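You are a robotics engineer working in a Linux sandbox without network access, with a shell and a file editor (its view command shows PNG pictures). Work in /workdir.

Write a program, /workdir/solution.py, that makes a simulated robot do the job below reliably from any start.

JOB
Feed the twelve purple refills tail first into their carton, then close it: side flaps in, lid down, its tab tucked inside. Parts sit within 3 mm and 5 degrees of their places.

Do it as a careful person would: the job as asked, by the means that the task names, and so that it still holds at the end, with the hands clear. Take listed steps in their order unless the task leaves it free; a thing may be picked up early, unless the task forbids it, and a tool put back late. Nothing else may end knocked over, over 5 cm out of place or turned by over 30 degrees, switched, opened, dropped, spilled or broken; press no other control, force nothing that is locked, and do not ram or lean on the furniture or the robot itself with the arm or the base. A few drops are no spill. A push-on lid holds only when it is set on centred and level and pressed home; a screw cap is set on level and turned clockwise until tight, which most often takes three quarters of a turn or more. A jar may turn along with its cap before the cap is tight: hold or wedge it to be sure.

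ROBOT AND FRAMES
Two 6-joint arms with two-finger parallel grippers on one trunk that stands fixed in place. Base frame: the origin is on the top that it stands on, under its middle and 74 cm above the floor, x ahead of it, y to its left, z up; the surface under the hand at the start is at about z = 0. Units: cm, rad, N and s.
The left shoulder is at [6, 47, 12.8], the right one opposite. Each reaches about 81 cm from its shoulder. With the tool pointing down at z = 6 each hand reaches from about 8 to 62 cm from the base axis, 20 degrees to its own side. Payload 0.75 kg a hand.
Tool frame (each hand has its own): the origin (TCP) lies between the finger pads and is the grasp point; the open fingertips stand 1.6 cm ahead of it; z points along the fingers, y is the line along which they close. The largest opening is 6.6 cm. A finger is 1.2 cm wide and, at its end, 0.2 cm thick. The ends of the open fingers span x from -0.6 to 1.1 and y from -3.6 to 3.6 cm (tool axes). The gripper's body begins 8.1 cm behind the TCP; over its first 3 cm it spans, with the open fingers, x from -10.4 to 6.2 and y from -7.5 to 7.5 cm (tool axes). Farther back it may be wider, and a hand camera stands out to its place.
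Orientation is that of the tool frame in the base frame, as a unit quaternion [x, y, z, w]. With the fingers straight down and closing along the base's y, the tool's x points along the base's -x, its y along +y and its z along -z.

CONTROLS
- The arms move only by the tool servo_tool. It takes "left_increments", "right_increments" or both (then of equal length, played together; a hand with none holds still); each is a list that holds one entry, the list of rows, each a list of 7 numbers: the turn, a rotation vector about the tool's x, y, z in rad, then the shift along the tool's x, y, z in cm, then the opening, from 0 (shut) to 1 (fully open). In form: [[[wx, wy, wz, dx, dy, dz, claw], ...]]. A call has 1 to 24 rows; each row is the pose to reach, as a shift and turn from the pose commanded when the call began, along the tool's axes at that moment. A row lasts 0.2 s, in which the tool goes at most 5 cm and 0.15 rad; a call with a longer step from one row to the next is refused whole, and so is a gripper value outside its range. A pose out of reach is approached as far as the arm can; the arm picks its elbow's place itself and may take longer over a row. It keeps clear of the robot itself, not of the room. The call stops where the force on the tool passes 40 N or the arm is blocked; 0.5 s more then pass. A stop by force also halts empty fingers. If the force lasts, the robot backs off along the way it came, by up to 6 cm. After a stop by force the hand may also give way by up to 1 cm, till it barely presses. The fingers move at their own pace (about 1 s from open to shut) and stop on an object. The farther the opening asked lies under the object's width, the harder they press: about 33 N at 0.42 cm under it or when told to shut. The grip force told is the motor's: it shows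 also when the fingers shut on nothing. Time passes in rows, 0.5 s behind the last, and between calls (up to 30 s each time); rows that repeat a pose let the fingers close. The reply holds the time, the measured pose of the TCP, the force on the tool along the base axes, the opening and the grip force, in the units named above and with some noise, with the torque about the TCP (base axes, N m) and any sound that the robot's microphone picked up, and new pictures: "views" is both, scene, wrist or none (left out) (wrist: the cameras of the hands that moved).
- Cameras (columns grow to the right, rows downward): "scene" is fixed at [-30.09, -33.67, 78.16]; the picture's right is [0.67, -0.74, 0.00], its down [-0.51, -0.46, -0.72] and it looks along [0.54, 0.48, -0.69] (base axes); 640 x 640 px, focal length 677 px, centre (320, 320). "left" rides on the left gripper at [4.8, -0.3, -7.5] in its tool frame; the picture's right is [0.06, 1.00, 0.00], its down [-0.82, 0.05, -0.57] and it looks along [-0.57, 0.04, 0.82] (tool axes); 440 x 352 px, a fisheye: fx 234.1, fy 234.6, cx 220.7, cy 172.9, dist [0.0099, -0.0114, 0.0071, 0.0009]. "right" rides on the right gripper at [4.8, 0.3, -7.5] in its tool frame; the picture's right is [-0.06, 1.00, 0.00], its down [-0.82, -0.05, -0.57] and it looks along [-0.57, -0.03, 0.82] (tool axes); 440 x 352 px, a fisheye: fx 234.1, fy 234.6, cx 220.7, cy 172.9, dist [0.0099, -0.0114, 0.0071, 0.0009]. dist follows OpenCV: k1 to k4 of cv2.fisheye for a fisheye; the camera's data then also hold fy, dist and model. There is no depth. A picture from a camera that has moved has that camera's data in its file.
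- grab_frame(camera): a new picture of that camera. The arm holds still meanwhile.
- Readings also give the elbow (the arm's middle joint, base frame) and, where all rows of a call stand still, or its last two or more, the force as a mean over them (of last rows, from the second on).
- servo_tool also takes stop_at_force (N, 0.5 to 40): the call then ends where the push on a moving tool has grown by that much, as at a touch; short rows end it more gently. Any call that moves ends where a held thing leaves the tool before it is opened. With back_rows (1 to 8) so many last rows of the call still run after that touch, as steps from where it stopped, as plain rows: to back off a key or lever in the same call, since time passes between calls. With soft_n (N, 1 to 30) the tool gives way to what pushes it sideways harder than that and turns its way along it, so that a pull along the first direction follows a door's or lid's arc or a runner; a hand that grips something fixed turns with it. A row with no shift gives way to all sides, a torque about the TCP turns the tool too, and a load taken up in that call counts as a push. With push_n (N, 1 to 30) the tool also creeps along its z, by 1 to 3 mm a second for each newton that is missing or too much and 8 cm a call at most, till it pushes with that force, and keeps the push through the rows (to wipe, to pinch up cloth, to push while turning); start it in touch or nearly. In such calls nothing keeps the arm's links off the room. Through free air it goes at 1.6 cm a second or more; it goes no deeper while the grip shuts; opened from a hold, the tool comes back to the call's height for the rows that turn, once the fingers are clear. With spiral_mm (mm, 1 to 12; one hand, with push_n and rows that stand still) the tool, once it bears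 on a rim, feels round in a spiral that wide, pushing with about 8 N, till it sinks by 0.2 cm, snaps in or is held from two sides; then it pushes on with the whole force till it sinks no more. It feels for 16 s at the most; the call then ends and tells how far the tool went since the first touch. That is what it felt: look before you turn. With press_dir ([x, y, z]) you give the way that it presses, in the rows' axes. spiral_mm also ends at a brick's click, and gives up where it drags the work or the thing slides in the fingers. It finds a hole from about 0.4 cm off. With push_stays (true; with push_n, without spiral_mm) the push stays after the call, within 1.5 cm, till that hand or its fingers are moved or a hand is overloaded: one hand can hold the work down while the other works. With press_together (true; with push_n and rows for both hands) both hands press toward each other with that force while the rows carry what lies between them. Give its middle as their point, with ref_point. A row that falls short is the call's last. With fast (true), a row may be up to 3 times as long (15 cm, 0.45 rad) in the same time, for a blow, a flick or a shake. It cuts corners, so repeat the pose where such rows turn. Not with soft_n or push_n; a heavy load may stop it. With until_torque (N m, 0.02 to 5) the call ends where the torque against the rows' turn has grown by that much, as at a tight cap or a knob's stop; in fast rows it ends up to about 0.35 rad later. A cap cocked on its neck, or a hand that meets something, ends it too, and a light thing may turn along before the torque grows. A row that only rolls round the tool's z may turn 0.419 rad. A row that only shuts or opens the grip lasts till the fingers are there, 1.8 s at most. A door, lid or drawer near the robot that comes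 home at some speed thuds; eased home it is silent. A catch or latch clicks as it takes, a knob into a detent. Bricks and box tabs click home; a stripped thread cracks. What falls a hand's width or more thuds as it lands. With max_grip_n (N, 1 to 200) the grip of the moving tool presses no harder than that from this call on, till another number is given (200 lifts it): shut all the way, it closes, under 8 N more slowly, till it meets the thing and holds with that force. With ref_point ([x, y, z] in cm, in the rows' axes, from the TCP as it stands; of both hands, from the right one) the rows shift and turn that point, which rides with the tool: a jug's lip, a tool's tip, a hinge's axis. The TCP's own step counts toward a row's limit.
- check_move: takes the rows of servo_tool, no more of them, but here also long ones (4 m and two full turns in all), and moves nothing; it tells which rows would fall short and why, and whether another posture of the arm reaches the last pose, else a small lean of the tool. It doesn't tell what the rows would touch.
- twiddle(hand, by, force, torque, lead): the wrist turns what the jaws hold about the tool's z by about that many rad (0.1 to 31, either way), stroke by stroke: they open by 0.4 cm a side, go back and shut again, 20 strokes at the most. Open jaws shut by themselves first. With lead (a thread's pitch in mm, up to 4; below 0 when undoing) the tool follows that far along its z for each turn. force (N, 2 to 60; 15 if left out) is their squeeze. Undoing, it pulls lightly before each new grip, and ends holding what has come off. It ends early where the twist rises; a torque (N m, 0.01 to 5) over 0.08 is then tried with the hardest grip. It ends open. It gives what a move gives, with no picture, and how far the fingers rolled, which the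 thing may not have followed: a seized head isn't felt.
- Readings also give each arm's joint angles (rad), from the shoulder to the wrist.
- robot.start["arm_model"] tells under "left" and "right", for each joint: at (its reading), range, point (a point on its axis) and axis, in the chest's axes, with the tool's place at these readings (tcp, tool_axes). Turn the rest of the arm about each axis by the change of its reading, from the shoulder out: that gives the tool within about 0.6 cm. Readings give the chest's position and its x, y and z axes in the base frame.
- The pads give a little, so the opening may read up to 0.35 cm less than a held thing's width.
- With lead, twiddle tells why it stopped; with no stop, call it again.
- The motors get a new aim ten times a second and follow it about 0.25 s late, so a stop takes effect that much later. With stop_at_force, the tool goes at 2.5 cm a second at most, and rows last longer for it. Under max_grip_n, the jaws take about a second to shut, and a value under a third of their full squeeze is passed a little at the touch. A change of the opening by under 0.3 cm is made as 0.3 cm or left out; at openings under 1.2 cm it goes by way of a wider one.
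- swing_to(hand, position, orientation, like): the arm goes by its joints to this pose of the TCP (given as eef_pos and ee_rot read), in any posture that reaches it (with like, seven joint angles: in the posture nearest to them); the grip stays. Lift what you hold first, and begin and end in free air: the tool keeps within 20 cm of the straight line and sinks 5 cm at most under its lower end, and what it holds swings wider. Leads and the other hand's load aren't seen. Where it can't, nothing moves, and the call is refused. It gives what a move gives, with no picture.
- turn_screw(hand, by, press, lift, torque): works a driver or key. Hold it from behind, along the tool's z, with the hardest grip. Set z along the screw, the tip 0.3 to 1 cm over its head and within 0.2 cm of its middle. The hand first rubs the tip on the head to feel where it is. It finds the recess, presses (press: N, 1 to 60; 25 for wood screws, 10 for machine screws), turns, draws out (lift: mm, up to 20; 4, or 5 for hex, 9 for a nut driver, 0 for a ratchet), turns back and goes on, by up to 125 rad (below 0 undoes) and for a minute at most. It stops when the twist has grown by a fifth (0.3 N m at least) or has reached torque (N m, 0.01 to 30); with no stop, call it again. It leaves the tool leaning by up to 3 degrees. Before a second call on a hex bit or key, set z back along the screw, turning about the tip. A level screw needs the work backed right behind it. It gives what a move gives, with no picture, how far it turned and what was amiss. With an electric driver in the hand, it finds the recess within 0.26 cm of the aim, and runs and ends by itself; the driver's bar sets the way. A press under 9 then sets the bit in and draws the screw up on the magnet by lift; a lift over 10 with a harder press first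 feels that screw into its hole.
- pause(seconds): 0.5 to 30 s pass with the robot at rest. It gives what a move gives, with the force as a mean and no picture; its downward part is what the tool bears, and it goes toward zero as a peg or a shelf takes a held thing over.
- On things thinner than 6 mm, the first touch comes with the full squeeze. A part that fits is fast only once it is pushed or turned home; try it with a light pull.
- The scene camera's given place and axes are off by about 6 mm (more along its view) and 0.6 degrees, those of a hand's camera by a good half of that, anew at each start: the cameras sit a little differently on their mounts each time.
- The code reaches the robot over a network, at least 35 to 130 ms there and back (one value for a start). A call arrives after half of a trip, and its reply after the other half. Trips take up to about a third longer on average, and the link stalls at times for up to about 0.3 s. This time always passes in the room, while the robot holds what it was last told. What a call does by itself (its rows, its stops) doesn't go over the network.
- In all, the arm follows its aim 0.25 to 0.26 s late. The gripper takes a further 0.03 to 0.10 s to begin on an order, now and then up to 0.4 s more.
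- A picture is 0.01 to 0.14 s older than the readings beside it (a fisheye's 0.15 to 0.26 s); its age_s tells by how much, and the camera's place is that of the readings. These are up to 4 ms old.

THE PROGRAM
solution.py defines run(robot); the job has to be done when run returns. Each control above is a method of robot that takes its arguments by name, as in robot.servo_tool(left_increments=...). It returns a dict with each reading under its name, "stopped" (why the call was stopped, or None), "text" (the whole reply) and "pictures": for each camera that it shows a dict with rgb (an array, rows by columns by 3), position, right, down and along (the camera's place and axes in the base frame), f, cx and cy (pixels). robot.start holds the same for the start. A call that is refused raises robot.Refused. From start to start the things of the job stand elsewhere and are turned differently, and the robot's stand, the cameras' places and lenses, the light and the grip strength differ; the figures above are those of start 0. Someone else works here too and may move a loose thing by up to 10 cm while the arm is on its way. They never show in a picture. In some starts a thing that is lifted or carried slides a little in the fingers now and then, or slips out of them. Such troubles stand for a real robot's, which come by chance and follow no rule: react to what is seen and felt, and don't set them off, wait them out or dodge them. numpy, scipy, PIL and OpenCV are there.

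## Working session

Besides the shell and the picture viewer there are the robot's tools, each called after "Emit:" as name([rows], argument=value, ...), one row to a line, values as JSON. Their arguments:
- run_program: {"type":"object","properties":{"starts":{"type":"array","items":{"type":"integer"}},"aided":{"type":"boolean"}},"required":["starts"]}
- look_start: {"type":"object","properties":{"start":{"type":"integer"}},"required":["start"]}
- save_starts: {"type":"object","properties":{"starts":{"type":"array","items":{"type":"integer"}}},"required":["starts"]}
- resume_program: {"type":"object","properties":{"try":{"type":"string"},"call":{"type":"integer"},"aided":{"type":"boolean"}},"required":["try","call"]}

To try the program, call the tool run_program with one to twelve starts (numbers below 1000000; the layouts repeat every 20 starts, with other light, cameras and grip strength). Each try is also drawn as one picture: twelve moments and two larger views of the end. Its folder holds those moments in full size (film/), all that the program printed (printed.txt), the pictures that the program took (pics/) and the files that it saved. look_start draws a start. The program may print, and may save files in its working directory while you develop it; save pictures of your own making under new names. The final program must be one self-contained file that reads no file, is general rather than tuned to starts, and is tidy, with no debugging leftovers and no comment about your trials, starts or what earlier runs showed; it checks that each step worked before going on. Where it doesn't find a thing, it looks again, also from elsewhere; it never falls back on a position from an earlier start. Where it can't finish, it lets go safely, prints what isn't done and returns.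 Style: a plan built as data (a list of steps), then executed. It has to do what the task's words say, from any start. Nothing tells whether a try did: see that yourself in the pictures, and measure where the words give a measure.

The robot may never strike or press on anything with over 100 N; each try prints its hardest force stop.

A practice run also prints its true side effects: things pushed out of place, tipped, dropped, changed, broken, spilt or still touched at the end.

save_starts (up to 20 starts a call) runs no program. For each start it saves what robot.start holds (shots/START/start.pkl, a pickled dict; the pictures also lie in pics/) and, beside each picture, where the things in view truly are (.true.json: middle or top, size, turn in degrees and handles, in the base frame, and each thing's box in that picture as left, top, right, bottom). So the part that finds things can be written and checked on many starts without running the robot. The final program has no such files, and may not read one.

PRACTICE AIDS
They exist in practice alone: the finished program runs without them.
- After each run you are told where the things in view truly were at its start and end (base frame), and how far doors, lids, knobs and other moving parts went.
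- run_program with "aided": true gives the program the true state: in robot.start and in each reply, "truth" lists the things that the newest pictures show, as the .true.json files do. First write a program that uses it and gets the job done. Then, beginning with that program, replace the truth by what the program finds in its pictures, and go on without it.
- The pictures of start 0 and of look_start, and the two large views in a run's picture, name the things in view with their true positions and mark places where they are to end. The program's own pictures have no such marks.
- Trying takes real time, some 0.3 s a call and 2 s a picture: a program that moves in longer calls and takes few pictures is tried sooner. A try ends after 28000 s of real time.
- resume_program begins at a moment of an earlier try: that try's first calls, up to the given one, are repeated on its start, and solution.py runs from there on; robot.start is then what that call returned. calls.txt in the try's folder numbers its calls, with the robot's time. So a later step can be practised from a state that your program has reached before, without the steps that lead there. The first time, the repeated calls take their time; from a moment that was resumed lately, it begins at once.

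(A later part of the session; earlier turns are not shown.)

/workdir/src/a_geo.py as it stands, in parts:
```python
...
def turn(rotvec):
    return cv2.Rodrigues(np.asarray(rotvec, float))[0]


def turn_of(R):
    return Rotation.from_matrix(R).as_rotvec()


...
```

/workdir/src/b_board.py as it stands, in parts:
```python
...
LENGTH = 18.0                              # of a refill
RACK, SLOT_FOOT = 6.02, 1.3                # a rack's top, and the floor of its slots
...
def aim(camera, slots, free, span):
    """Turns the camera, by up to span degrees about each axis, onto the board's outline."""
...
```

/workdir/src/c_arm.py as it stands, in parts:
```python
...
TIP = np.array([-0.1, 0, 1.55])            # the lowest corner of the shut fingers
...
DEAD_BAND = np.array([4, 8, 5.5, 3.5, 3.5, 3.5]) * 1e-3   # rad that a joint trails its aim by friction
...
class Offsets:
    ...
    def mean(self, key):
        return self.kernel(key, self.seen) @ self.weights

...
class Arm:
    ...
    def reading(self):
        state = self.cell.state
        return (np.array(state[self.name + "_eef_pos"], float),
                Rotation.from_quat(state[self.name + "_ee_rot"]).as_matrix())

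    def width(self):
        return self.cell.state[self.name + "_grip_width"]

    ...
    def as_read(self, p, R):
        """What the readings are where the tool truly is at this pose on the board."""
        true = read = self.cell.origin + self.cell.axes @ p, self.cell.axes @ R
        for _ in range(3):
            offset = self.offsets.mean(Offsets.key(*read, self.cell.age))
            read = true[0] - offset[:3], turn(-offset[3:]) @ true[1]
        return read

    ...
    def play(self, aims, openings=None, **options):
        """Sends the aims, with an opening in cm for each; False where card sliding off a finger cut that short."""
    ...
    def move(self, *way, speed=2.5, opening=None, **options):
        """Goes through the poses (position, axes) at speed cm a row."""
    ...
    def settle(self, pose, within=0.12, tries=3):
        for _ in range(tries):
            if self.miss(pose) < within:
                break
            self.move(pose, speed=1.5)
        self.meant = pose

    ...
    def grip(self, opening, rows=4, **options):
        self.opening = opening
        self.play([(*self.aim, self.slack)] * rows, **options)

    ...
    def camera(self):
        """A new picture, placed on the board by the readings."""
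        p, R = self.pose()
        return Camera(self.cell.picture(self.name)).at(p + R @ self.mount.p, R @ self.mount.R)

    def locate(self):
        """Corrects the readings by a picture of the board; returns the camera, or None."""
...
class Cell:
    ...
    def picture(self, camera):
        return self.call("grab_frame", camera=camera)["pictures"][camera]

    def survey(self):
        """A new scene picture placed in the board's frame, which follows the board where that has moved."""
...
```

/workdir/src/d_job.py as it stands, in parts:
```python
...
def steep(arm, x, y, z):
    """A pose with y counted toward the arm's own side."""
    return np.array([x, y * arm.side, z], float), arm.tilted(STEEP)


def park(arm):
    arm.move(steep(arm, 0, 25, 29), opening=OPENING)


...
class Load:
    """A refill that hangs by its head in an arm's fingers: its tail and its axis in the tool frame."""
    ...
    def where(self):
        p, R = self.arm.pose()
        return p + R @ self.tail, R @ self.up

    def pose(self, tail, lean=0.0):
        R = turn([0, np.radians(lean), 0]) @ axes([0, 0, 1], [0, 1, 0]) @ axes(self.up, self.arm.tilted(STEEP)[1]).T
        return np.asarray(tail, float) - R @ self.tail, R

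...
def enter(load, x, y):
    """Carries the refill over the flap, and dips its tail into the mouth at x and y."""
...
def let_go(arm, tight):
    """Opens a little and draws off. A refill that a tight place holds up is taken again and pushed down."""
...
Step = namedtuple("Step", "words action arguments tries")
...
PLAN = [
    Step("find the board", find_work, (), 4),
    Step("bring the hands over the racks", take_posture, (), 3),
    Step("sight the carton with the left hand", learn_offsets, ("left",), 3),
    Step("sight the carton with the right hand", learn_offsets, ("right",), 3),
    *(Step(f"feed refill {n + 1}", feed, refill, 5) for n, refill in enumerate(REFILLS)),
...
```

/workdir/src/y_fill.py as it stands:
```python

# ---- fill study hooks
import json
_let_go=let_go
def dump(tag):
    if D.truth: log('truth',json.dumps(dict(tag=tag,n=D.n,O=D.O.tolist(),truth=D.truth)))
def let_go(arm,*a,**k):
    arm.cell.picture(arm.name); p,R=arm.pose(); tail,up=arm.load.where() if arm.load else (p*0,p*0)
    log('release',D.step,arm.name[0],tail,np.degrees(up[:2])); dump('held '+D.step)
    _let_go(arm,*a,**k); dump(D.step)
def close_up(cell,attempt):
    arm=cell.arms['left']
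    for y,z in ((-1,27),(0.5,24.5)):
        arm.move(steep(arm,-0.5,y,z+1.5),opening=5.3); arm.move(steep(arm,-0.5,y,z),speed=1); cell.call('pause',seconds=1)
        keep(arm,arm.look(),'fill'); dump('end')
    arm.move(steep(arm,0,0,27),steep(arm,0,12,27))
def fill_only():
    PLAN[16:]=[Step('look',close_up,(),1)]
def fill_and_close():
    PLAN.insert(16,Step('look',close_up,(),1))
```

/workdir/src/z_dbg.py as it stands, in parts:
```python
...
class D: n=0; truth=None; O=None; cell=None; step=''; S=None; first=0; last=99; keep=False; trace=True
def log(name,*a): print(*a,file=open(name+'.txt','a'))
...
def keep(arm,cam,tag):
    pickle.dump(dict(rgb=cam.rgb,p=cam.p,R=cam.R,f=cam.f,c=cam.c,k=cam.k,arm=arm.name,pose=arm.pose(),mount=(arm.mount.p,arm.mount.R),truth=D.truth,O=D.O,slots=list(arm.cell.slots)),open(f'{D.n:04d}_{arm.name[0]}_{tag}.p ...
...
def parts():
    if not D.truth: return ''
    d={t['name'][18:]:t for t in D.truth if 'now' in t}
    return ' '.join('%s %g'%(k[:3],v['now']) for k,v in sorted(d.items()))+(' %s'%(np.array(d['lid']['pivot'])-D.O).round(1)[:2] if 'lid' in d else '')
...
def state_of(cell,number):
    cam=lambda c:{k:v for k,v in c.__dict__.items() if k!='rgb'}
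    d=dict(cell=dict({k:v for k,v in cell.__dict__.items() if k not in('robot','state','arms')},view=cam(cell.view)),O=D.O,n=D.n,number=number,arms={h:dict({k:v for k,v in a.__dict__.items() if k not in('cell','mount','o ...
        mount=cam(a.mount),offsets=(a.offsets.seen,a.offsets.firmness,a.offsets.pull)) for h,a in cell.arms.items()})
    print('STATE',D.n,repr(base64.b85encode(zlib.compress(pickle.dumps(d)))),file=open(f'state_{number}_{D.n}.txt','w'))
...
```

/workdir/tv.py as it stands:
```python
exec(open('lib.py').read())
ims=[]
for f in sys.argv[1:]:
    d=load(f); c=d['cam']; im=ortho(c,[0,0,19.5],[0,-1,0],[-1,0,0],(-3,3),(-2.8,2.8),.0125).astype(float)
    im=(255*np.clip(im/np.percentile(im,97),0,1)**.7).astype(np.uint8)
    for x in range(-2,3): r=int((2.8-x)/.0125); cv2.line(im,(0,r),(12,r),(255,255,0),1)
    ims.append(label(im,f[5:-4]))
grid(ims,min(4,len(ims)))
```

Emit:
run_program(starts=[1021], aided=true)

```text
start 1021: the program ran to its end; ended at 344 s after 285 calls; force stops 0; side effects: none; picture: runs/105_start1021/film.png
truly, at the start (base frame, cm): purple ink refill middle [14.8, 14.0, 10.3], turned 180.0 degrees; purple ink refill middle [22.8, 14.0, 10.3], turned 180.0 degrees; purple ink refill middle [14.8, 18.5, 10.3], turned 180.0 degrees; purple ink refill middle [22.8, 18.5, 10.3], turned 180.0 degrees; purple ink refill middle [14.8, 23.0, 10.3], turned 180.0 degrees; purple ink refill middle [22.8, 23.0, 10.3], turned 180.0 degrees; purple ink refill middle [14.8, -13.0, 10.3], turned 180.0 degrees; purple ink refill middle [22.8, -13.0, 10.3], turned 180.0 degrees; purple ink refill middle [14.8, -17.5, 10.3], turned 180.0 degrees; purple ink refill middle [22.8, -17.5, 10.3], turned 180.0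 degrees; purple ink refill middle [14.8, -22.0, 10.3], turned 180.0 degrees; purple ink refill middle [22.8, -22.0, 10.3], turned 180.0 degrees; purple ink carton tuck tab middle [23.4, 0.5, 24.1], turned to 12.0 degrees (shut 100.0, open 0.0); purple ink carton lid middle [22.0, 0.5, 21.7], turned to 122.0 degrees (shut 0.0, open 150.0); purple ink carton left flap middle [19.0, 3.6, 21.1], turned to 112.0 degrees (shut 0.0, open 140.0); purple ink carton right flap middle [19.0, -2.7, 21.0], turned to 118.0 degrees (shut 0.0, open 140.0)
truly, at the end (base frame, cm): purple ink refill middle [14.8, 14.0, 10.3], turned -180.0 degrees; purple ink refill middle [22.8, 14.0, 10.3], turned -179.0 degrees; purple ink refill middle [14.8, 18.5, 10.3], turned -180.0 degrees; purple ink refill middle [22.8, 18.5, 10.3], turned -180.0 degrees; purple ink refill middle [14.7, 23.0, 10.3], turned 0.0 degrees; purple ink refill middle [22.8, 23.0, 10.3], turned -180.0 degrees; purple ink refill middle [14.8, -13.0, 10.3], turned 0.0 degrees; purple ink refill middle [22.8, -13.0, 10.3], turned 0.0 degrees; purple ink refill middle [14.8, -17.5, 10.3], turned 0.0 degrees; purple ink refill middle [22.8, -17.5, 10.3], turned 0.0 degrees; purple ink refill middle [14.8, -22.0, 10.3], turned 0.0 degrees; purple ink refill middle [22.8, -22.0, 10.3], turned 0.0 degrees; purple ink carton right flap middle [18.9, -2.7, 21.0], turned to 118.1 degrees (shut 0.0, open 140.0); purple ink carton left flap middle [18.9, 3.6, 21.1], turned to 112.1 degrees (shut 0.0, open 140.0); purple ink carton tuck tab middle [23.2, 0.5, 24.3], turned to 12.0 degrees (shut 100.0, open 0.0); purple ink carton lid middle [22.0, 0.5, 21.7], turned to 119.3 degrees (shut 0.0, open 150.0)
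truly, parts that move: purple ink carton tuck tab turns from 100 (shut) to 0 (open) degrees: 12 at the start, 12 to 12 on the way, 12 at the end; purple ink carton lid turns from 0 (shut) to 150 (open) degrees: 122 at the start, 119.3 to 122 on the way, 119.3 at the end; purple ink carton left flap turns from 0 (shut) to 140 (open) degrees: 112 at the start, 112 to 112.1 on the way, 112.1 at the end; purple ink carton right flap turns from 0 (shut) to 140 (open) degrees: 118 at the start, 118 to 118.1 on the way, 118.1 at the end
z 17.9 d -0.26 x -3.77 [0.0, 0.0] 25.9N [([14.8, 23.0, 10.3], 90, 180.0)]
z 18.5 d -0.07 x -3.84 [0.0, 0.0] 0.0N [([14.8, 23.0, 10.3], 90, 180.0)]
z 18.2 d 0.31 x -3.87 [0.15, 0.15] 4.8N [([14.9, 22.9, 10.4], 89, -176.0)]
z 18.7 d 0.32 x -4.06 [0.09, 0.09] 9.1N [([14.8, 22.9, 10.4], 90, 23.0)]
z 18.0 d 0.49 x -4.09 [0.06, 0.06] 32.5N [([14.8, 22.9, 10.3], 90, 27.0)]
z 17.9 d 0.71 x -3.97 [0.09, 0.09] 33.4N [([14.9, 22.9, 10.3], 90, 173.0)]
z 18.2 d 1.34 x -3.94 [0.09, 0.09] 33.0N [([14.9, 22.9, 10.3], 90, 174.0)]
z 15.6 d -0.19 x -3.90 [0.0, 0.0] 13.6N [([14.8, 22.9, 10.3], 90, 0.0)]
z 16.3 d 0.03 x -4.06 [0.0, 0.0] 0.0N [([14.8, 22.9, 10.3], 90, 0.0)]
z 15.8 d 0.04 x -4.09 [0.0, 0.0] 0.1N [([14.8, 22.9, 10.3], 90, 0.0)]
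z 16.4 d 0.23 x -3.75 [0.0, 0.0] 0.1N [([14.8, 22.9, 10.3], 90, 0.0)]
z 15.9 d 0.36 x -4.03 [0.06, 0.06] 28.6N [([14.8, 22.9, 10.3], 90, -158.0)]
z 16.4 d 0.55 x -3.94 [0.25, 0.25] 11.7N [([14.9, 22.9, 10.3], 89, 180.0)]
z 15.8 d 0.52 x -3.93 [0.22, 0.22] 13.6N [([14.9, 22.9, 10.3], 89, -165.0)]
z 16.2 d 0.49 x -3.85 [0.22, 0.22] 6.0N [([14.9, 22.9, 10.3], 89, -176.0)]
z 15.9 d 0.69 x -4.07 [0.31, 0.31] 5.6N [([14.7, 22.9, 10.3], 90, -168.0)]
z 16.5 d 0.99 x -3.79 [0.28, 0.28] 6.8N [([14.9, 22.9, 10.4], 89, -179.0)]
z 15.9 d 0.98 x -3.75 [0.31, 0.31] 5.5N [([15.0, 22.9, 10.4], 89, 179.0)]
z 16.1 d 1.35 x -4.03 [0.31, 0.31] 5.6N [([14.8, 22.9, 10.4], 90, 84.0)]
z 11.8 d -0.16 x -3.96 [0.0, 0.0] 16.6N [([14.8, 22.9, 10.3], 90, -4.0)]
z 12.4 d 0.07 x -3.97 [0.0, 0.0] 0.1N [([14.8, 22.9, 10.3], 90, -4.0)]
z 12.0 d 0.16 x -4.01 [0.0, 0.0] 0.1N [([14.8, 22.9, 10.3], 90, -4.0)]
z 12.1 d 0.16 x -3.97 [0.0, 0.0] 0.1N [([14.8, 22.9, 10.3], 90, 180.0)]
z 11.8 d 0.33 x -3.95 [0.0, 0.0] 0.1N [([14.8, 22.9, 10.3], 90, 90.0)]
z 12.3 d 0.43 x -3.98 [0.28, 0.28] 6.2N [([14.8, 23.1, 10.4], 90, -52.0)]
z 11.8 d 0.56 x -4.08 [0.31, 0.31] 5.6N [([14.7, 23.0, 10.4], 90, -13.0)]
z 11.8 d 0.55 x -3.97 [0.25, 0.25] 5.2N [([14.8, 22.9, 10.4], 89, 159.0)]
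z 12.2 d 0.78 x -4.06 [0.37, 0.37] 5.6N [([14.8, 22.9, 10.3], 90, 146.0)]
z 11.6 d 0.77 x -4.00 [0.31, 0.31] 14.7N [([14.8, 23.0, 10.3], 90, -146.0)]
z 12.3 d 0.95 x -4.11 [0.37, 0.37] 5.9N [([14.7, 23.0, 10.3], 91, -18.0)]
z 11.7 d 1.27 x -3.85 [0.4, 0.4] 5.5N [([14.9, 23.0, 10.3], 89, -178.0)]
Done: twelve refills are in the carton, and it is closed.
lef 112.1 rig 118.1 tuc 12
```

```bash
cd /workdir && for d in runs/048_*; do echo $d; cut -c1-150 $d/close.txt | head -36; break; done; for d in runs/048_* runs/045_*; do echo -n "${d:5} "; grep -v TOP $d/close.txt | head -24 | python3 -c "
import sys,re
print(' '.join('%s%+d'%(l.split()[2][:1],round(10*(float(re.findall(r'\[ ?([-\d.]+) +[-\d.]+ *\]',l)[-1])-2.05))) for l in sys.stdin if re.findall(r'\[ ?([-\d.]+) +[-\d.]+ *\]',l)))"; done
```

```text
runs/048_start1626
446 l lower_lid F[-0.5   0.95] B[3.23 2.24] w3.98 0N lef 26.3 lid 100.5 rig 21 tuc 12.7 [2. 0.]
448 l lower_lid F[-0.83  0.49] B[2.01 1.67] w3.12 0N lef 8.4 lid 75.3 rig 21 tuc 12.7 [2. 0.]
450 l lower_lid F[-0.85  0.62] B[1.2  1.47] w2.24 0N lef 14.7 lid 59.5 rig 20 tuc 12.7 [ 1.7 -0.1]
459 r meet_lid T[ 0.43 -1.27  2.49] lef 12.5 lid 47.3 rig 12.5 tuc 12.7 [1.7 0. ]
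463 r lower_lid T[-0.51 -1.3   1.67] lef 5.8 lid 25.4 rig 5.8 tuc 12.7 [ 1.8 -0.1]
465 r press_lid T[-0.9  -1.31  0.45] lef 1.7 lid 2.3 rig 1.7 tuc 12.7 [ 2.1 -0.1]
467 r press_lid T[-1.03 -1.21  0.27] lef 1.4 lid -0 rig 1.4 tuc 12.7 [ 2.  -0.1]
469 r press_lid T[-1.1  -1.4   2.95] lef 8.8 lid 37.2 rig 8.8 tuc 12.7 [ 2.1 -0.1]
473 TOP 42.3 False False lef 11 lid 43.7 rig 11 tuc 12.7 [ 2.1 -0.1]
482 r meet_lid T[ 0.33 -1.04  2.34] lef 9.3 lid 38.8 rig 9.3 tuc 12.7 [ 2.1 -0.1]
484 r hold_lid T[-0.67 -1.04  1.37] lef 4.3 lid 17.9 rig 4.3 tuc 12.7 [ 2.1 -0.1]
489 r settled T[-0.65 -1.15  1.34] lef 4.2 lid 17.4 rig 4.2 tuc 12.7 [ 2.1 -0.1] est 17.0
501 l settled F[-3.63  1.02] B[ 2.74 -0.72] w6.60 0N lid 18.7 rig 4.5 tuc 12.3 [ 2.1 -0.1] est 18.7
503 l pinch_tab F[-3.23  0.73] B[ 2.45 -0.79] w5.88 6N lid 18.2 rig 4.3 tuc 13.3 [ 2.2 -0.1]
505 l pinch_tab F[-3.15  0.48] B[ 2.51 -0.8 ] w5.80 4N lid 18.1 rig 4.3 tuc 24.3 [ 2.3 -0.1]
511 l pinch_tab F[-1.92  0.86] B[2.44 0.  ] w4.44 0N lid 17.2 rig 4.2 tuc 95.1 [2.1 0. ]
513 r sink_tab T[-0.93 -1.23  0.32] lid -0 rig 1.4 tuc 83 [2.1 0. ]
515 l sink_tab F[-2.52  1.9 ] B[2.79 0.74] w5.44 0N lid -0 rig 1.4 tuc 83 [2. 0.]
518 r press_lid T[-1.13 -1.09  0.26] lid -0 rig 1.4 tuc 83 [2. 0.]
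520 r press_lid T[-1.27 -1.35  2.49] lid 0 rig 1.4 tuc 83 [2.1 0. ]
524 TOP 1.9 False False lid 0 rig 1.4 tuc 83 [2.1 0. ]
048_start1626 l+0 l+0 l-3 m-3 l-2 p+1 p+0 p+1 m+1 h+1 s+1 s+1 p+2 p+2 p+1 s+1 s+0 p+0 p+1
048_start1747 l+0 l+0 l-4 m-5 l-4 p+1 p+1 p+1 m+1 h+1 s+1 s+1 p-1 p+1 p+1 m+1 h+1 s+1 s+1 p-2 p-2 p-1 s+0 s-1
048_start3013 l+0 l+0 l-4 m-6 l-1 p+0 p+1 m+0 h+1 s+1 s+0 p+1 p+0 p+1 s+2 l+0 s+0 s+0 p+1 p+1
048_start3136 l+0 l+0 l-3 m-3 l-2 p+1 p+1 m+1 h+1 s+1 s+1 p+1 p+2 p+1 s+1 s+1 p+0 p+1 m+1 h+1 s+1 s+1 p-3 p-3
045_start1021 l+0 l+0 l-3 m-4 l-4 p+1 p+1 m+1 h+1 s+1 s+1 p-2 p-2 p+0 m+1 h+1 s+1 s+1 p+0 p+0 m+0 h+0 s+0 s+0
045_start1142 l+0 l+0 l-3 m-6 l-2 p+1 p+1 m+1 h+1 s+1 s+1 p+0 p-1 p-1 t-1 t+0 p+0 p+0
045_start1263 l+0 l+0 l+0 m-1 l+0 p+0 p+0 m+0 h+0 s+0 s+0 p+2 p+2 p+1 m+0 h+0 s+0 s+0 p+0 p+0 p+0 t+0 t+0 p+0
045_start1384 l+0 l+0 l-1 m-1 l+0 p+0 p+0 m+0 h+0 s+0 s+0 p+2 p+5 p+1 m+1 h+1 s+1 s+1 p+0 p-2 p+1 t+0 l+0 t+0
045_start1505 l+0 l+0 l-1 m-1 l+0 p+0 p+0 m+0 h+0 s+0 s+0 p+2 p+4 p+2 m+0 h+0 s+0 s+0 p-2 p-2 p+0 t+0 t+0 p-1
045_start1626 l+0 l+0 l-1 m-1 l-1 p+0 p+0 m+0 h+0 s+0 s+0 p+2 p+4 m+1 h+1 s+1 s+1 p+0 p+1 p+1 m+1 h+1 s+1 s+1
045_start1747 l+1 l+1 l-1 m-1 l+0 p+0 p+0 m+0 h+0 s+0 s+0 p+4 p+5 m+0 h+0 s+0 s+0 p-1 p-1 m+0 h+0 s+0 s+0 p+0
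045_start1868 l+0 l+0 l-3 m-4 l-2 p+1 p+1 m+1 h+1 s+1 s+1 p+2 p+5 p-1 t-1 t+0 p+0 p+0
045_start1989 l+0 l+0 l-2 m-3 l-3 p+1 p+1 m+1 h+1 s+1 s+1 p+0 p+2 p+2 t+2 l+1 t+0 p+0 p+1
045_start2110 l+0 l+0 l-2 m-3 l-2 p+0 p+1 m+0 h+0 s+0 s+0 p+1 p+2 p+0 t+1 t+1 p+0 p+1
045_start2231 l+0 l+0 l-1 m-1 l-1 p+0 p+0 m+0 h+0 s+0 s+0 p+2 p+5 p+2 t+2 l+1 m+1 h+1 s+1 s+1 p+1 p+1 p+1 t+0
045_start2352 l+0 l+0 l-1 m-3 l+0 p+0 p+0 m+0 h+0 s+0 s+0 p+2 p-2 p-2 t-1 t+1 p+0 p+1 m+1 h+1 s+1 s+1 p-1 p+0
```

```bash
cd /workdir && cat > src/e76.py <<'E'
GRASP=19.35
def pick(arm):
    slot = next((slot for slot in arm.cell.slots if slot[1] * arm.side > 0), None)
    x, y = slot[0], abs(slot[1])
    over, head = steep(arm, x, y + 0.7, 22.3), steep(arm, x, y + 0.7, GRASP)
    arm.move(steep(arm, x, y, 26), over, opening=2.6)
    arm.cell.survey()
    arm.look()
    arm.settle(over, 0.3, 1)
    arm.move(head, speed=1.2)
    arm.settle(head, 0.15, 2)
    arm.look()
    arm.grip(0, 5)
    arm.load = Load(arm, slot)
    p, R = arm.pose()
    arm.load.depth = SLOT_FOOT+LENGTH-(p+R@TIP)[2]
    arm.cell.slots.remove(slot)
    arm.move((p + [0, 0, 6], R), speed=1.2)
def led(arm,pose):
    p,R=arm.as_read(*pose); lead=np.mean(arm.leads[-5:],0)
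    return p+lead[:3],turn(lead[3:])@R
Goal=namedtuple('Goal','x y z lean')
def way(load,g):
    arm=load.arm; out=-arm.side
    goal=np.array([g.x+BIAS[arm.name],g.y*out+BIASY[arm.name],g.z]); room=np.clip(g.x+1.85,.1,.8)
    return goal,lambda t,u,back=0:load.pose(goal+[-room*t-back,-.25*out*max(0,u-.3)/.7,4.5*u],g.lean)
def error(load,g):
    goal,at=way(load,g); return load.where()[0]-goal,np.degrees(turn_of(load.arm.pose()[1]@at(0,0)[1].T))
def stroke(load,g,prev):
    arm=load.arm; goal,at=way(load,g); slack=DEAD_BAND*[-1,1,1,1,-1,-1]
    rows=[]
    if prev is not None:
        was=way(load,prev)[1]; rows=[was(0,0,.35),was(.2,.3,.35),was(.7,.7,.35)]
        a,b=was(1,1,.3)[0],at(1,1)[0]; k=2+int(abs(a-b)[1]/.25)
        rows+=[(a+(b-a)*(i+1)/k,at(1,1)[1]) for i in range(k)]+[at(1,1)]*2
    rows+=[at(t,t) for t in (.8,.6,.4,.2,0,0,0)]
    arm.play([(*led(arm,r),slack) for r in rows])
    p,R=arm.reading(); arm.leads.append(np.r_[arm.aim[0]-p,turn_of(arm.aim[1]@R.T)])
def note(load,g,tag):
    arm=load.arm; arm.locate(); dump('stroke %s'%D.step[12:]); tail,up=load.where(); e,off=error(load,g)
    log('creep',D.step[12:],arm.name[0],tag,way(load,g)[0],e+[0,0,0],off,tail+9*up,'max 0')
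    log('ob',D.n,'  held',leans())
def lower(load,n):
    arm=load.arm; out=-arm.side; mouth=load.where()[0]; g=goal_of(n,load); prev=None
    first=not hasattr(arm,'leads'); trial=Goal(-.6,.8,4,0)
    top=way(load,trial if first else g)[1](1,1); end=top[0]+top[1]@load.tail
    for z in (15,11,end[2]):
        arm.move(load.pose([*(end+(mouth-end)*(z-end[2])/12)[:2],z],g.lean*(z<8)*(not first)),speed=1)
        log('all',D.step[12:],'down',load.where()[0],np.degrees(load.where()[1][:2]))
    if first:
        p,R=arm.reading(); arm.leads=[np.r_[arm.aim[0]-p,turn_of(arm.aim[1]@R.T)]]
        for i in range(3): stroke(load,trial,prev); arm.leads=arm.leads[i==0:]; prev=trial
        arm.locate()
    for i in range(20):
        stroke(load,g,prev); prev=g
        for look in (0,1):
            e,off=error(load,g)
            bad=max(abs(e[1])/.06,abs(e[2])/.15,abs(off).max()/.4,abs(e[0])/.06)
            good=bad<1+.1*i
            if look or not (good or i==0): break
            note(load,g,'go%d'%i)
        log('all',D.step[12:],arm.name[0],i,e,off)
        if good: break
def _lg(arm, tight):
    load=arm.load; arm.load = None; before=arm.pose()
    arm.grip(0.4,5)
    p, R = arm.pose(); log('all','   opened',p-before[0],np.degrees(turn_of(R@before[1].T)),arm.width(),'tip',p+R@TIP,'depth %.2f'%load.depth)
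    arm.cell.picture(arm.name); log('ob',D.n,'  open',leans())
    arm.move((p + [0, 0, 1.6], R), speed=.4); log('all','   lifted',arm.pose()[0]-p)
    arm.move(steep(arm, -.3, 0, 24),speed=1)
    arm.move(steep(arm, -.3, 0, 26.5),opening=5.3)
    keep(arm,arm.locate() or arm.camera(),'fill'); log('ob',D.n,D.step[12:],leans(),parts()[-12:])
    arm.move(steep(arm, 0, 12, 27))
_let_go=_lg
def feed(cell, attempt, hand, n):
    arm = cell.arms[hand]; other,=[a for a in cell.arms.values() if a is not arm]
    if abs(other.pose()[0][1]) < 22: park(other)
    if arm.load is None: pick(arm)
    enter(arm.load, np.clip(XS[n]-.8,-1.75,-.3), -0.8 * arm.side)
    lower(arm.load, n)
    let_go(arm, False)
BIAS={'left':-.02,'right':.07}; BIASY={'left':.06,'right':-.06}
XS=[1.42,1.25,.97,.80,.38,.20,-.26,-.44,-.92,-1.10,-1.62,-1.78]
def goal_of(n,load):
    top=18-load.depth   # from the tail to the fingertip
    return Goal(XS[n],1.26,*((20.1-top,2.0) if n<2 else (18.95-top,-.1) if n<10 else (19.9-top,0)))
PLAN[4:16]=[Step(f"feed refill {n + 1}", feed, (('left','right')[n%2], n), 3) for n in range(12)]
def put_back(arm): pass
def rods():
    T=[(*(np.array(t['centre'])-D.O),t['tilt']) for t in D.truth if t['name']=='purple ink refill']
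    return sorted([r for r in T if abs(r[1])<4],key=lambda r:-r[0])
def leans():
    S=rods()
    return ' | '.join(' '.join('%.1f%s'%(r[0],'' if r[3]==90 else '/%d'%abs(90-r[3])) for r in S if r[1]*s>0) for s in (-1,1))
D.trace=False
def carry_out(cell,step,_c=carry_out):
    if step.words in('look','feed refill 11','clear the hands'): state_of(cell,PLAN.index(step)+D.first)
    return _c(cell,step)
fill_only()
E
./mk.sh a_geo.py b_board.py c_arm.py d_job.py z_dbg.py y_fill.py e76.py
```

```text
(no output)
```

Emit:
run_program(starts=[1021,1384], aided=true)

```text
start 1021: the program ran to its end; ended at 502 s after 369 calls; force stops 0; side effects: dozen refill is still touched; picture: runs/106_start1021/film.png
truly, at the start (base frame, cm): purple ink refill middle [14.8, 14.0, 10.3], turned 180.0 degrees; purple ink refill middle [22.8, 14.0, 10.3], turned 180.0 degrees; purple ink refill middle [14.8, 18.5, 10.3], turned 180.0 degrees; purple ink refill middle [22.8, 18.5, 10.3], turned 180.0 degrees; purple ink refill middle [14.8, 23.0, 10.3], turned 180.0 degrees; purple ink refill middle [22.8, 23.0, 10.3], turned 180.0 degrees; purple ink refill middle [14.8, -13.0, 10.3], turned 180.0 degrees; purple ink refill middle [22.8, -13.0, 10.3], turned 180.0 degrees; purple ink refill middle [14.8, -17.5, 10.3], turned 180.0 degrees; purple ink refill middle [22.8, -17.5, 10.3], turned 180.0 degrees; purple ink refill middle [14.8, -22.0, 10.3], turned 180.0 degrees; purple ink refill middle [22.8, -22.0, 10.3], turned 180.0 degrees; purple ink carton tuck tab middle [23.4, 0.5, 24.1], turned to 12.0 degrees (shut 100.0, open 0.0); purple ink carton lid middle [22.0, 0.5, 21.7], turned to 122.0 degrees (shut 0.0, open 150.0); purple ink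 carton left flap middle [19.0, 3.6, 21.1], turned to 112.0 degrees (shut 0.0, open 140.0); purple ink carton right flap middle [19.0, -2.7, 21.0], turned to 118.0 degrees (shut 0.0, open 140.0)
truly, at the end (base frame, cm): purple ink refill middle [17.0, -0.8, 10.5], turned 0.0 degrees; purple ink refill middle [22.8, 14.0, 10.3], turned 0.0 degrees; purple ink refill middle [18.5, -0.7, 10.4], turned -2.0 degrees; purple ink refill middle [17.9, -0.7, 10.5], turned -2.0 degrees; purple ink refill middle [19.6, -0.6, 10.4], turned -8.0 degrees; purple ink refill middle [19.0, -0.7, 10.4], turned -4.0 degrees; purple ink refill middle [17.0, 1.0, 31.7], turned -93.0 degrees; purple ink refill middle [22.8, -13.0, 10.3], turned 0.0 degrees; purple ink refill middle [18.2, 1.8, 10.5], turned 0.0 degrees; purple ink refill middle [17.6, 1.7, 10.5], turned 3.0 degrees; purple ink refill middle [19.4, 1.7, 10.4], turned 2.0 degrees; purple ink refill middle [18.8, 1.6, 10.4], turned 2.0 degrees; purple ink carton tuck tab middle [23.9, 0.5, 23.9], turned to 12.0 degrees (shut 100.0, open 0.0); purple ink carton lid middle [22.2, 0.5, 21.5], turned to 128.0 degrees (shut 0.0, open 150.0); purple ink carton left flap middle [19.0, 3.8, 20.9], turned to 128.0 degrees (shut 0.0, open 140.0); purple ink carton right flap middle [19.0, -2.8, 20.9], turned to 129.4 degrees (shut 0.0, open 140.0)
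truly, parts that move: purple ink carton tuck tab turns from 100 (shut) to 0 (open) degrees: 12 at the start, 12 to 12 on the way, 12 at the end; purple ink carton lid turns from 0 (shut) to 150 (open) degrees: 122 at the start, 122 to 131.3 on the way, 128 at the end; purple ink carton left flap turns from 0 (shut) to 140 (open) degrees: 112 at the start, 112 to 128 on the way, 128 at the end; purple ink carton right flap turns from 0 (shut) to 140 (open) degrees: 118 at the start, 118 to 129.4 on the way, 129.4 at the end
feed refill 10: the refill's tail has caught at the mouth
feed refill 10: the refill's tail has caught at the mouth
feed refill 10: the refill's tail has caught at the mouth
Not done: feed refill 10; feed refill 11; feed refill 12; look
lef 128 lid 128.1 rig 129.4 tuc 12 [2.1 0. ]

start 1384: the program ran to its end; ended at 576 s after 432 calls; force stops 0; side effects: dozen refill is still touched; picture: runs/106_start1384/film.png
truly, at the start (base frame, cm): purple ink refill middle [14.8, 14.0, 10.3], turned -180.0 degrees; purple ink refill middle [22.8, 14.0, 10.3], turned -180.0 degrees; purple ink refill middle [14.8, 18.5, 10.3], turned -180.0 degrees; purple ink refill middle [22.8, 18.5, 10.3], turned -180.0 degrees; purple ink refill middle [14.8, 23.0, 10.3], turned -180.0 degrees; purple ink refill middle [22.8, 23.0, 10.3], turned -180.0 degrees; purple ink refill middle [14.8, -13.0, 10.3], turned -180.0 degrees; purple ink refill middle [22.8, -13.0, 10.3], turned -180.0 degrees; purple ink refill middle [14.8, -17.5, 10.3], turned -180.0 degrees; purple ink refill middle [22.8, -17.5, 10.3], turned -180.0 degrees; purple ink refill middle [14.8, -22.0, 10.3], turned -180.0 degrees; purple ink refill middle [22.8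, -22.0, 10.3], turned -180.0 degrees; purple ink carton tuck tab middle [23.4, 0.5, 24.1], turned to 12.0 degrees (shut 100.0, open 0.0); purple ink carton lid middle [22.0, 0.5, 21.7], turned to 122.0 degrees (shut 0.0, open 150.0); purple ink carton right flap middle [19.0, -2.7, 21.0], turned to 118.0 degrees (shut 0.0, open 140.0); purple ink carton left flap middle [18.9, 3.6, 21.1], turned to 112.0 degrees (shut 0.0, open 140.0)
truly, at the end (base frame, cm): purple ink refill middle [17.5, -0.7, 10.5], turned 0.0 degrees; purple ink refill middle [17.0, -0.6, 10.5], turned 1.0 degrees; purple ink refill middle [19.4, -0.6, 10.5], turned 0.0 degrees; purple ink refill middle [18.1, -0.7, 10.5], turned -1.0 degrees; purple ink refill middle [20.7, -0.7, 10.5], turned -1.0 degrees; purple ink refill middle [20.1, -0.7, 10.5], turned -1.0 degrees; purple ink refill middle [17.2, 1.8, 10.5], turned 1.0 degrees; purple ink refill middle [16.9, 0.9, 31.5], turned -91.0 degrees; purple ink refill middle [19.1, 1.7, 10.5], turned 2.0 degrees; purple ink refill middle [17.8, 1.7, 10.5], turned 0.0 degrees; purple ink refill middle [20.4, 1.8, 10.5], turned 1.0 degrees; purple ink refill middle [19.8, 1.8, 10.5], turned 2.0 degrees; purple ink carton tuck tab middle [23.8, 0.5, 23.9], turned to 12.0 degrees (shut 100.0, open 0.0); purple ink carton lid middle [22.2, 0.5, 21.6], turned to 127.4 degrees (shut 0.0, open 150.0); purple ink carton left flap middle [19.0, 3.9, 20.9], turned to 129.7 degrees (shut 0.0, open 140.0); purple ink carton right flap middle [19.0, -2.8, 20.9], turned to 131.0 degrees (shut 0.0, open 140.0)
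truly, parts that move: purple ink carton tuck tab turns from 100 (shut) to 0 (open) degrees: 12 at the start, 12 to 12 on the way, 12 at the end; purple ink carton lid turns from 0 (shut) to 150 (open) degrees: 122 at the start, 121.9 to 130.4 on the way, 127.4 at the end; purple ink carton right flap turns from 0 (shut) to 140 (open) degrees: 118 at the start, 118 to 131 on the way, 131 at the end; purple ink carton left flap turns from 0 (shut) to 140 (open) degrees: 112 at the start, 112 to 129.7 on the way, 129.7 at the end
feed refill 12: the refill's tail has caught at the mouth
feed refill 12: the refill's tail has caught at the mouth
feed refill 12: the refill's tail has caught at the mouth
Not done: feed refill 12; look
lef 129.7 lid 127.5 rig 131 tuc 12 [2.  0.1]
```

```bash
cd /workdir && for d in runs/106_*; do echo $d; awk '{print}' $d/ob.txt | grep -v held | cut -c1-120; grep -A1 opened $d/all.txt | grep -v '^--' | paste - - | cut -c1-170; done
```

```text
runs/106_start1021
58   open 1.8/4 | 
62 1 1.6/3 |   [ 2.  -0.1]
97   open 1.9/2 | 1.7/3
101 2 1.8/1 | 1.6/2 12 [2.  0.1]
125   open 1.8/1 0.9 | 1.6/2
129 3 1.8/1 1.0 | 1.6/2  [ 2.  -0.1]
168   open 1.9 1.4 | 1.7 0.9
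172 4 1.9 1.4 | 1.7 0.9 12 [2.  0.1]
200   open 1.9 1.4 0.4 | 1.7 0.9
204 5 1.9 1.4 0.4 | 1.7 0.9  [ 2.  -0.1]
230   open 1.9 1.4 0.8/2 | 1.7 1.1/1 0.2
234 6 1.9 1.4 0.8/2 | 1.7 1.1/1 0.1 c 12 [2. 0.]
261   open 1.9 1.4 0.8/2 -0.2 | 1.7 1.1/1 0.1
265 7 1.9 1.4 0.8/2 -0.2 | 1.7 1.1/1 0.1 c 12 [2. 0.]
291   open 1.9 1.4 0.8/1 0.1/1 | 1.7 1.1/1 0.5/2 -0.3
295 8 1.9 1.4 0.8/1 0.0 | 1.7 1.1/1 0.5/2 -0.3 c 12 [2. 0.]
325   open 1.5/3 1.0/3 0.4/2 -0.1/1 -1.0 | 1.3/3 0.7/2 0.1/1 -0.4
329 9 0.7/8 0.1/8 -0.5/7 -1.0/6 -1.6/4 | 0.4/8 -0.2/7 -0.7/6 -1.2/5  [ 2.1 -0.1]
   opened [ 0.08  0.01 -0.09] [ 0.07 -0.28 -0.07] 0.31 tip [ 2.11 -1.6  20.04] depth 1.24	   lifted [0.05 0.01 1.15]
   opened [ 0.05  0.   -0.19] [ 0.15  0.11 -0.28] 0.34 tip [ 1.95  1.63 19.86] depth 1.45	   lifted [-0.02 -0.06  1.31]
   opened [-0.04 -0.01 -0.09] [-0.01  0.25 -0.26] 0.31 tip [ 0.86 -1.47 18.93] depth 1.31	   lifted [0.18 0.11 1.12]
   opened [ 0.05  0.01 -0.15] [-0.18  0.18 -0.02] 0.34 tip [ 0.87  1.49 18.82] depth 1.38	   lifted [ 0.   -0.02  1.32]
   opened [ 0.08  0.04 -0.07] [ 0.17 -0.38 -0.12] 0.31 tip [ 0.43 -1.62 18.96] depth 1.28	   lifted [0.04 0.06 1.23]
   opened [ 0.15  0.02 -0.09] [-0.03 -0.46 -0.07] 0.31 tip [ 0.4   1.61 18.89] depth 1.26	   lifted [ 0.03 -0.09  1.2 ]
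   opened [ 0.22  0.02 -0.04] [ 0.1  -0.63  0.3 ] 0.5 tip [-0.06 -1.39 18.93] depth 1.11	   lifted [-0.04  0.04  1.14]
   opened [ 0.07 -0.03 -0.08] [ 0.11 -0.19 -0.14] 0.34 tip [-0.34  1.42 18.78] depth 1.33	   lifted [-0.02 -0.1   1.29]
   opened [ 0.04 -0.01 -0.06] [ 0.08 -0.01  0.17] 0.34 tip [-1.   -1.31 18.85] depth 1.50	   lifted [0.05 0.11 1.23]
runs/106_start1384
62   open 2.0/3 | 
66 1 1.8/2 |   [ 2.  -0.1]
100   open 2.0/3 | 1.8/3
104 2 1.8/1 | 1.5/2 12 [2.  0.1]
128   open 1.7 1.0 | 1.3
132 3 1.6 1.0 | 1.3  [ 2.  -0.1]
160   open 1.9/1 1.3/1 | 1.6/1 0.8
164 4 1.9/1 1.3/1 | 1.6/1 0.8 12 [2.  0.1]
193   open 1.9/1 1.4/2 0.3 | 1.6/1 1.1/2
197 5 1.9/1 1.4/2 0.4/1 | 1.6/1 1.1/2 c 12 [2. 0.]
227   open 1.9/1 1.4/1 0.8/1 | 1.7/1 1.1/1 0.2
231 6 1.9/1 1.4/1 0.8/1 | 1.7/1 1.1/1 0.2 c 12 [2. 0.]
257   open 1.9/1 1.4/1 0.8/1 -0.2 | 1.7/1 1.1/1 0.2
261 7 1.9/1 1.4/1 0.8/1 -0.2 | 1.7/1 1.1/1 0.3 c 12 [2. 0.]
291   open 1.9/1 1.4/1 0.8/1 0.1/1 | 1.7/1 1.1/1 0.4/1 -0.4
295 8 1.9/1 1.4/1 0.8/1 0.1/1 | 1.7/1 1.1/1 0.4/1 -0.4 c 12 [2. 0.]
322   open 2.0 1.4/1 0.9/2 0.4/2 -0.9 | 1.7/1 1.2/2 0.6/2 -0.2/1
326 9 2.0/1 1.5/2 0.9/2 0.4/3 -0.9 | 1.7/1 1.2/2 0.6/2 -0.4 12 [2.1 0. ]
355   open 1.9 1.3 0.8/1 0.2/1 -0.7 | 1.6 1.1/1 0.4/1 -0.1/2 -1.0
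359 10 1.9 1.4/1 0.8/1 0.2/2 -0.7 | 1.7 1.1/1 0.5/1 0.0/2 -1.0 c 12 [2. 0.]
385   open 1.9 1.3 0.6 -0.7/4 -1.2/3 -1.9/2 | 1.6 0.9 0.3 -1.0/4 -1.5/3
389 11 1.9 1.3 0.6 -0.7/4 -1.2/3 -1.9/2 | 1.6 0.9 0.3 -1.0/4 -1.5/3 c 12 [2. 0.]
   opened [-0.05 -0.03  0.01] [-0.15  0.21  0.1 ] 0.36 tip [ 1.96 -1.56 19.99] depth 1.52	   lifted [0.05 0.06 1.25]
   opened [ 0.02 -0.02 -0.19] [-0.26  0.05  0.12] 0.43 tip [ 1.93  1.5  19.78] depth 0.80	   lifted [ 0.12 -0.01  1.27]
   opened [-0.05  0.05 -0.15] [ 0.25  0.05 -0.1 ] 0.32 tip [ 0.9  -1.5  18.83] depth 1.37	   lifted [0.13 0.14 1.33]
   opened [ 0.04 -0.04 -0.09] [-0.1  -0.05 -0.1 ] 0.5 tip [ 0.89  1.38 19.02] depth 1.11	   lifted [ 0.03 -0.06  1.16]
   opened [-0.03  0.05 -0.18] [ 0.33  0.13 -0.13] 0.34 tip [ 0.32 -1.43 18.73] depth 1.46	   lifted [0.24 0.08 1.28]
   opened [ 0.04 -0.03 -0.09] [-0.18 -0.18  0.03] 0.5 tip [ 0.28  1.28 18.91] depth 1.14	   lifted [ 0.17 -0.06  1.19]
   opened [ 0.03  0.04 -0.2 ] [ 0.1  -0.16 -0.19] 0.34 tip [-0.22 -1.42 18.72] depth 1.47	   lifted [-0.04  0.07  1.36]
   opened [ 0.01 -0.03 -0.06] [-0.07 -0.08 -0.02] 0.32 tip [-0.33  1.34 18.96] depth 1.16	   lifted [ 0.03 -0.11  1.16]
   opened [ 0.23  0.1  -0.04] [0.1  0.02 0.25] 0.5 tip [-0.78 -1.31 18.85] depth 1.06	   lifted [-0.16 -0.05  1.27]
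   opened [ 0.14 -0.04 -0.09] [-0.14 -0.39 -0.31] 0.34 tip [-0.78  1.44 18.7 ] depth 1.36	   lifted [-0.01 -0.03  1.43]
   opened [ 0.01  0.02 -0.09] [ 0.18 -0.03 -0.07] 0.49 tip [-1.58 -1.46 19.81] depth 1.00	   lifted [-0.    0.04  1.29]
```

```bash
cd /workdir && python3 fc.py stroke,held,feed runs/106_start1021 | sed -n 1,40p | cut -c1-170; head -42 runs/106_start1021/all.txt | cut -c1-120
```

```text
  52 stroke 1 t+0-1 1.6L3/2+2^1.7
  55 stroke 1 t+0-1 1.7L2/2+2^1.9
  56 held feed refill 1 t+0-1 1.7L2/2+2^1.8
  63 feed refill 1 t-0-1 1.6L3/3-1
  89 stroke 2 t-0+0 1.7L2/2+1 1.4R3/2+5^2.0
  94 stroke 2 t-0+1 1.8L2/1-5 1.5R3/2+5^1.9
  95 held feed refill 2 t-0+1 1.8L2/1-5 1.5R3/2+5^1.9
  102 feed refill 2 t-0+1 1.8L2/1-5 1.6R3/2-1
  122 stroke 3 t-0-1 1.8L3/1-4 1.6R2/2-1 0.9L3|0-12^0.8
  123 held feed refill 3 t-0-1 1.8L3/1-4 1.6R2/2-1 0.9L3|0-11^0.8
  130 feed refill 3 t-0-1 1.8L3/1-5 1.6R2/2-1 1.0L3|0-1
  157 stroke 4 t-0+1 1.8L2/1-5 1.7R3/1+0 1.3L2/1-1 0.8R2|0+39^0.7
  160 stroke 4 t-0+1 1.9L2/1-6 1.7R3/1+0 1.3L2/1-1 0.7R2|0+77^0.8
  165 stroke 4 t-0+1 1.9L2|0-7 1.7R3|0+7 1.3L2|0-2 0.8R2|0+38^0.8
  166 held feed refill 4 t-0+1 1.9L2|0-7 1.7R3|0+7 1.3L2|0-2 0.8R2|0+38^0.8
  173 feed refill 4 t-0+1 1.9L2|0-10 1.7R3|0+2 1.4L2|0-1 0.9R2|0+0
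  195 stroke 5 t-0-1 1.9L3|0-7 1.7R2|0+1 1.4L3|0-2 1.1R1/1+1 0.5L1|0-23^0.6
  197 stroke 5 t-0-1 1.9L3|0-6 1.7R2|0+1 1.4L3|0-1 0.8R1|0+1 0.4L2|0-71^0.8
  198 held feed refill 5 t-0-1 1.9L3|0-6 1.7R2|0+1 1.4L3|0-1 0.8R1|0+1 0.4L2|0-71^0.8
  205 feed refill 5 t-0-1 1.9L3|0-8 1.7R2|0-8 1.4L3|0-3 0.9R1|0+2 0.4L3|0+38
  227 stroke 6 t-0+0 1.9L2|0-8 1.7R3|0-88 1.4L2|0-3 1.1R2/1+1 0.8L2/2-2 0.2R2|0+83^0.7
  228 held feed refill 6 t-0+0 1.9L2|0-8 1.7R3|0-88 1.4L2|0-3 1.1R2/1+1 0.8L2/2-2 0.2R2|0+82^0.7
  235 feed refill 6 t-0+0 1.9L2|0-7 1.7R3|0+1 1.4L2|0-3 1.1R2/1+0 0.8L2/2-2 0.1R3|0+0
  258 stroke 7 t-0+0 1.9L3|0-6 1.7R2|0+2 1.4L3|0-2 1.1R1/1+1 0.8L3/2-1 0.1R2|0+3 -0.3L3|0-73^0.6
  259 held feed refill 7 t-0+0 1.9L3|0-6 1.7R2|0+2 1.4L3|0-2 1.1R1/1+1 0.8L3/2-1 0.1R2|0+3 -0.3L3|0-71^0.6
  266 feed refill 7 t-0+0 1.9L3|0-6 1.7R2|0+1 1.4L3|0-2 1.1R1/1+1 0.8L3/2-1 0.1R2|0-4 -0.2L3|0+2
  288 stroke 8 t-0+0 1.9L3|0-7 1.7R3|0-1 1.4L3|0-2 1.1R2/1+1 0.8L2/1-3 0.3R3|0+1 0.0L3/1-1 -0.4R1|0-51^0.7
  289 held feed refill 8 t-0+0 1.9L3|0-7 1.7R3|0-1 1.4L3|0-2 1.1R2/1+2 0.8L2/1-3 0.3R3|0+1 0.1L3/1-1 -0.4R1|0-49^0.7
  296 feed refill 8 t-0+0 1.9L3|0-6 1.7R3|0+1 1.4L3|0-2 1.1R2/1+2 0.8L2/1-3 0.5R3/2+0 0.0L3|0-1 -0.3R1|0-1
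  316 stroke 9 t-0+0 1.9L3|0+7 1.7R2|0-17 1.4L3|0-1 1.1R1/1+2 0.8L3/1-2 0.5R2/1+2 0.0L3|0+85 -0.3R0|0-15 -1.0L2|0+12^0.9
  320 stroke 9 t-0+0 1.9L3|0-3 1.7R2|0+1 1.4L3|0-2 1.0R1/1+2 0.7L3/1-3 0.5R2/1+1 0.0L3|0-1 -0.3R0|0+0 -0.9L3|0-25^1.0
  322 stroke 9 t-0+0 1.9L3|0-4 1.7R2|0+1 1.4L3|0-2 1.0R1/1+2 0.7L3/1-3 0.5R2/1+1 0.0L3|0-1 -0.3R0|0+0 -1.1L3|0-21^0.9
  323 held feed refill 9 t-0+0 1.9L3|0-4 1.7R2|0+1 1.4L3|0-2 1.0R1/1+2 0.7L3/1-3 0.5R2/1+1 0.0L3|0-1 -0.3R0|0+0 -1.1L3|0-20^0.9
  330 feed refill 9 t+0-1 0.7L2/8-7 0.4R1/8+2 0.1L3/8-3 -0.2R1/7+1 -0.5L3/7-1 -0.7R2/6+0 -1.0L3/6-1 -1.2R1/5-6 -1.6L3/4+0
1 down [-0.93 -0.55 14.97] [-0.17 -0.04]
1 down [-1.15 -0.48 10.98] [-0.03 -0.07]
1 down [-1.46 -0.32  8.58] [ 0.   -0.04]
1 l 0 [-0.09 -0.07 -0.1 ] [-0.04  0.28 -0.13]
1 l 1 [-0.1  -0.01 -0.08] [-0.11  0.26  0.06]
1 l 2 [-0.06 -0.    0.05] [-0.11  0.34  0.02]
   opened [ 0.08  0.01 -0.09] [ 0.07 -0.28 -0.07] 0.31 tip [ 2.11 -1.6  20.04] depth 1.24
   lifted [0.05 0.01 1.15]
2 down [-0.59  0.49 15.02] [-0.45 -0.07]
2 down [-1.41  0.48 10.98] [0.29 0.04]
2 down [-1.24  0.38  8.57] [-0.41  0.02]
2 r 0 [-0.13 -0.03  0.04] [-0.09  0.15  0.05]
2 r 1 [ 0.27 -0.08 -0.02] [ 0.01 -0.46  0.09]
2 r 2 [-0.08 -0.03 -0.03] [ 0.01  0.11 -0.05]
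2 r 3 [-0.09  0.05 -0.  ] [-0.06  0.19 -0.03]
2 r 4 [-0.03  0.03 -0.04] [-0.09  0.09 -0.06]
   opened [ 0.05  0.   -0.19] [ 0.15  0.11 -0.28] 0.34 tip [ 1.95  1.63 19.86] depth 1.45
   lifted [-0.02 -0.06  1.31]
3 down [-0.33 -0.76 15.03] [0.24 0.23]
3 down [ 0.27 -0.77 11.01] [-0.34  0.15]
3 down [ 0.06 -0.76  6.89] [0.05 0.05]
3 l 0 [0.04 0.   0.07] [ 0.04 -0.18 -0.01]
   opened [-0.04 -0.01 -0.09] [-0.01  0.25 -0.26] 0.31 tip [ 0.86 -1.47 18.93] depth 1.31
   lifted [0.18 0.11 1.12]
4 down [-0.25  0.74 14.91] [-0.08  0.25]
4 down [-0.3   0.88 11.12] [ 0.02 -0.19]
4 down [0.06 0.88 6.92] [-0.17 -0.3 ]
4 r 0 [ 0.08 -0.02 -0.1 ] [-0.01 -0.24  0.07]
4 r 1 [-0.04  0.07  0.09] [ 0.17 -0.07  0.03]
4 r 2 [-0.08  0.02  0.03] [ 0.08  0.06 -0.06]
4 r 3 [-0.1  -0.05  0.05] [-0.1   0.23 -0.1 ]
4 r 4 [ 0.19 -0.11 -0.14] [-0.1  -0.26 -0.08]
4 r 5 [-0.1   0.02  0.01] [0.15 0.29 0.02]
4 r 6 [ 0.04 -0.04  0.03] [ 0.01 -0.22  0.01]
   opened [ 0.05  0.01 -0.15] [-0.18  0.18 -0.02] 0.34 tip [ 0.87  1.49 18.82] depth 1.38
   lifted [ 0.   -0.02  1.32]
5 down [-0.41 -0.66 14.96] [-0.14  0.18]
5 down [-0.55 -0.77 11.06] [0.14 0.27]
5 down [-0.51 -0.85  6.78] [-0.27  0.03]
5 l 0 [ 0.18  0.2  -0.09] [ 0.35 -0.26 -0.13]
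5 l 1 [-0.01  0.    0.08] [-0.06  0.07  0.09]
   opened [ 0.08  0.04 -0.07] [ 0.17 -0.38 -0.12] 0.31 tip [ 0.43 -1.62 18.96] depth 1.28
```

```bash
cd /workdir && python3 tv.py $(ls runs/106_start1021/*fill.pkl | sed -n '1,8p')
```

```text
(no output)
```

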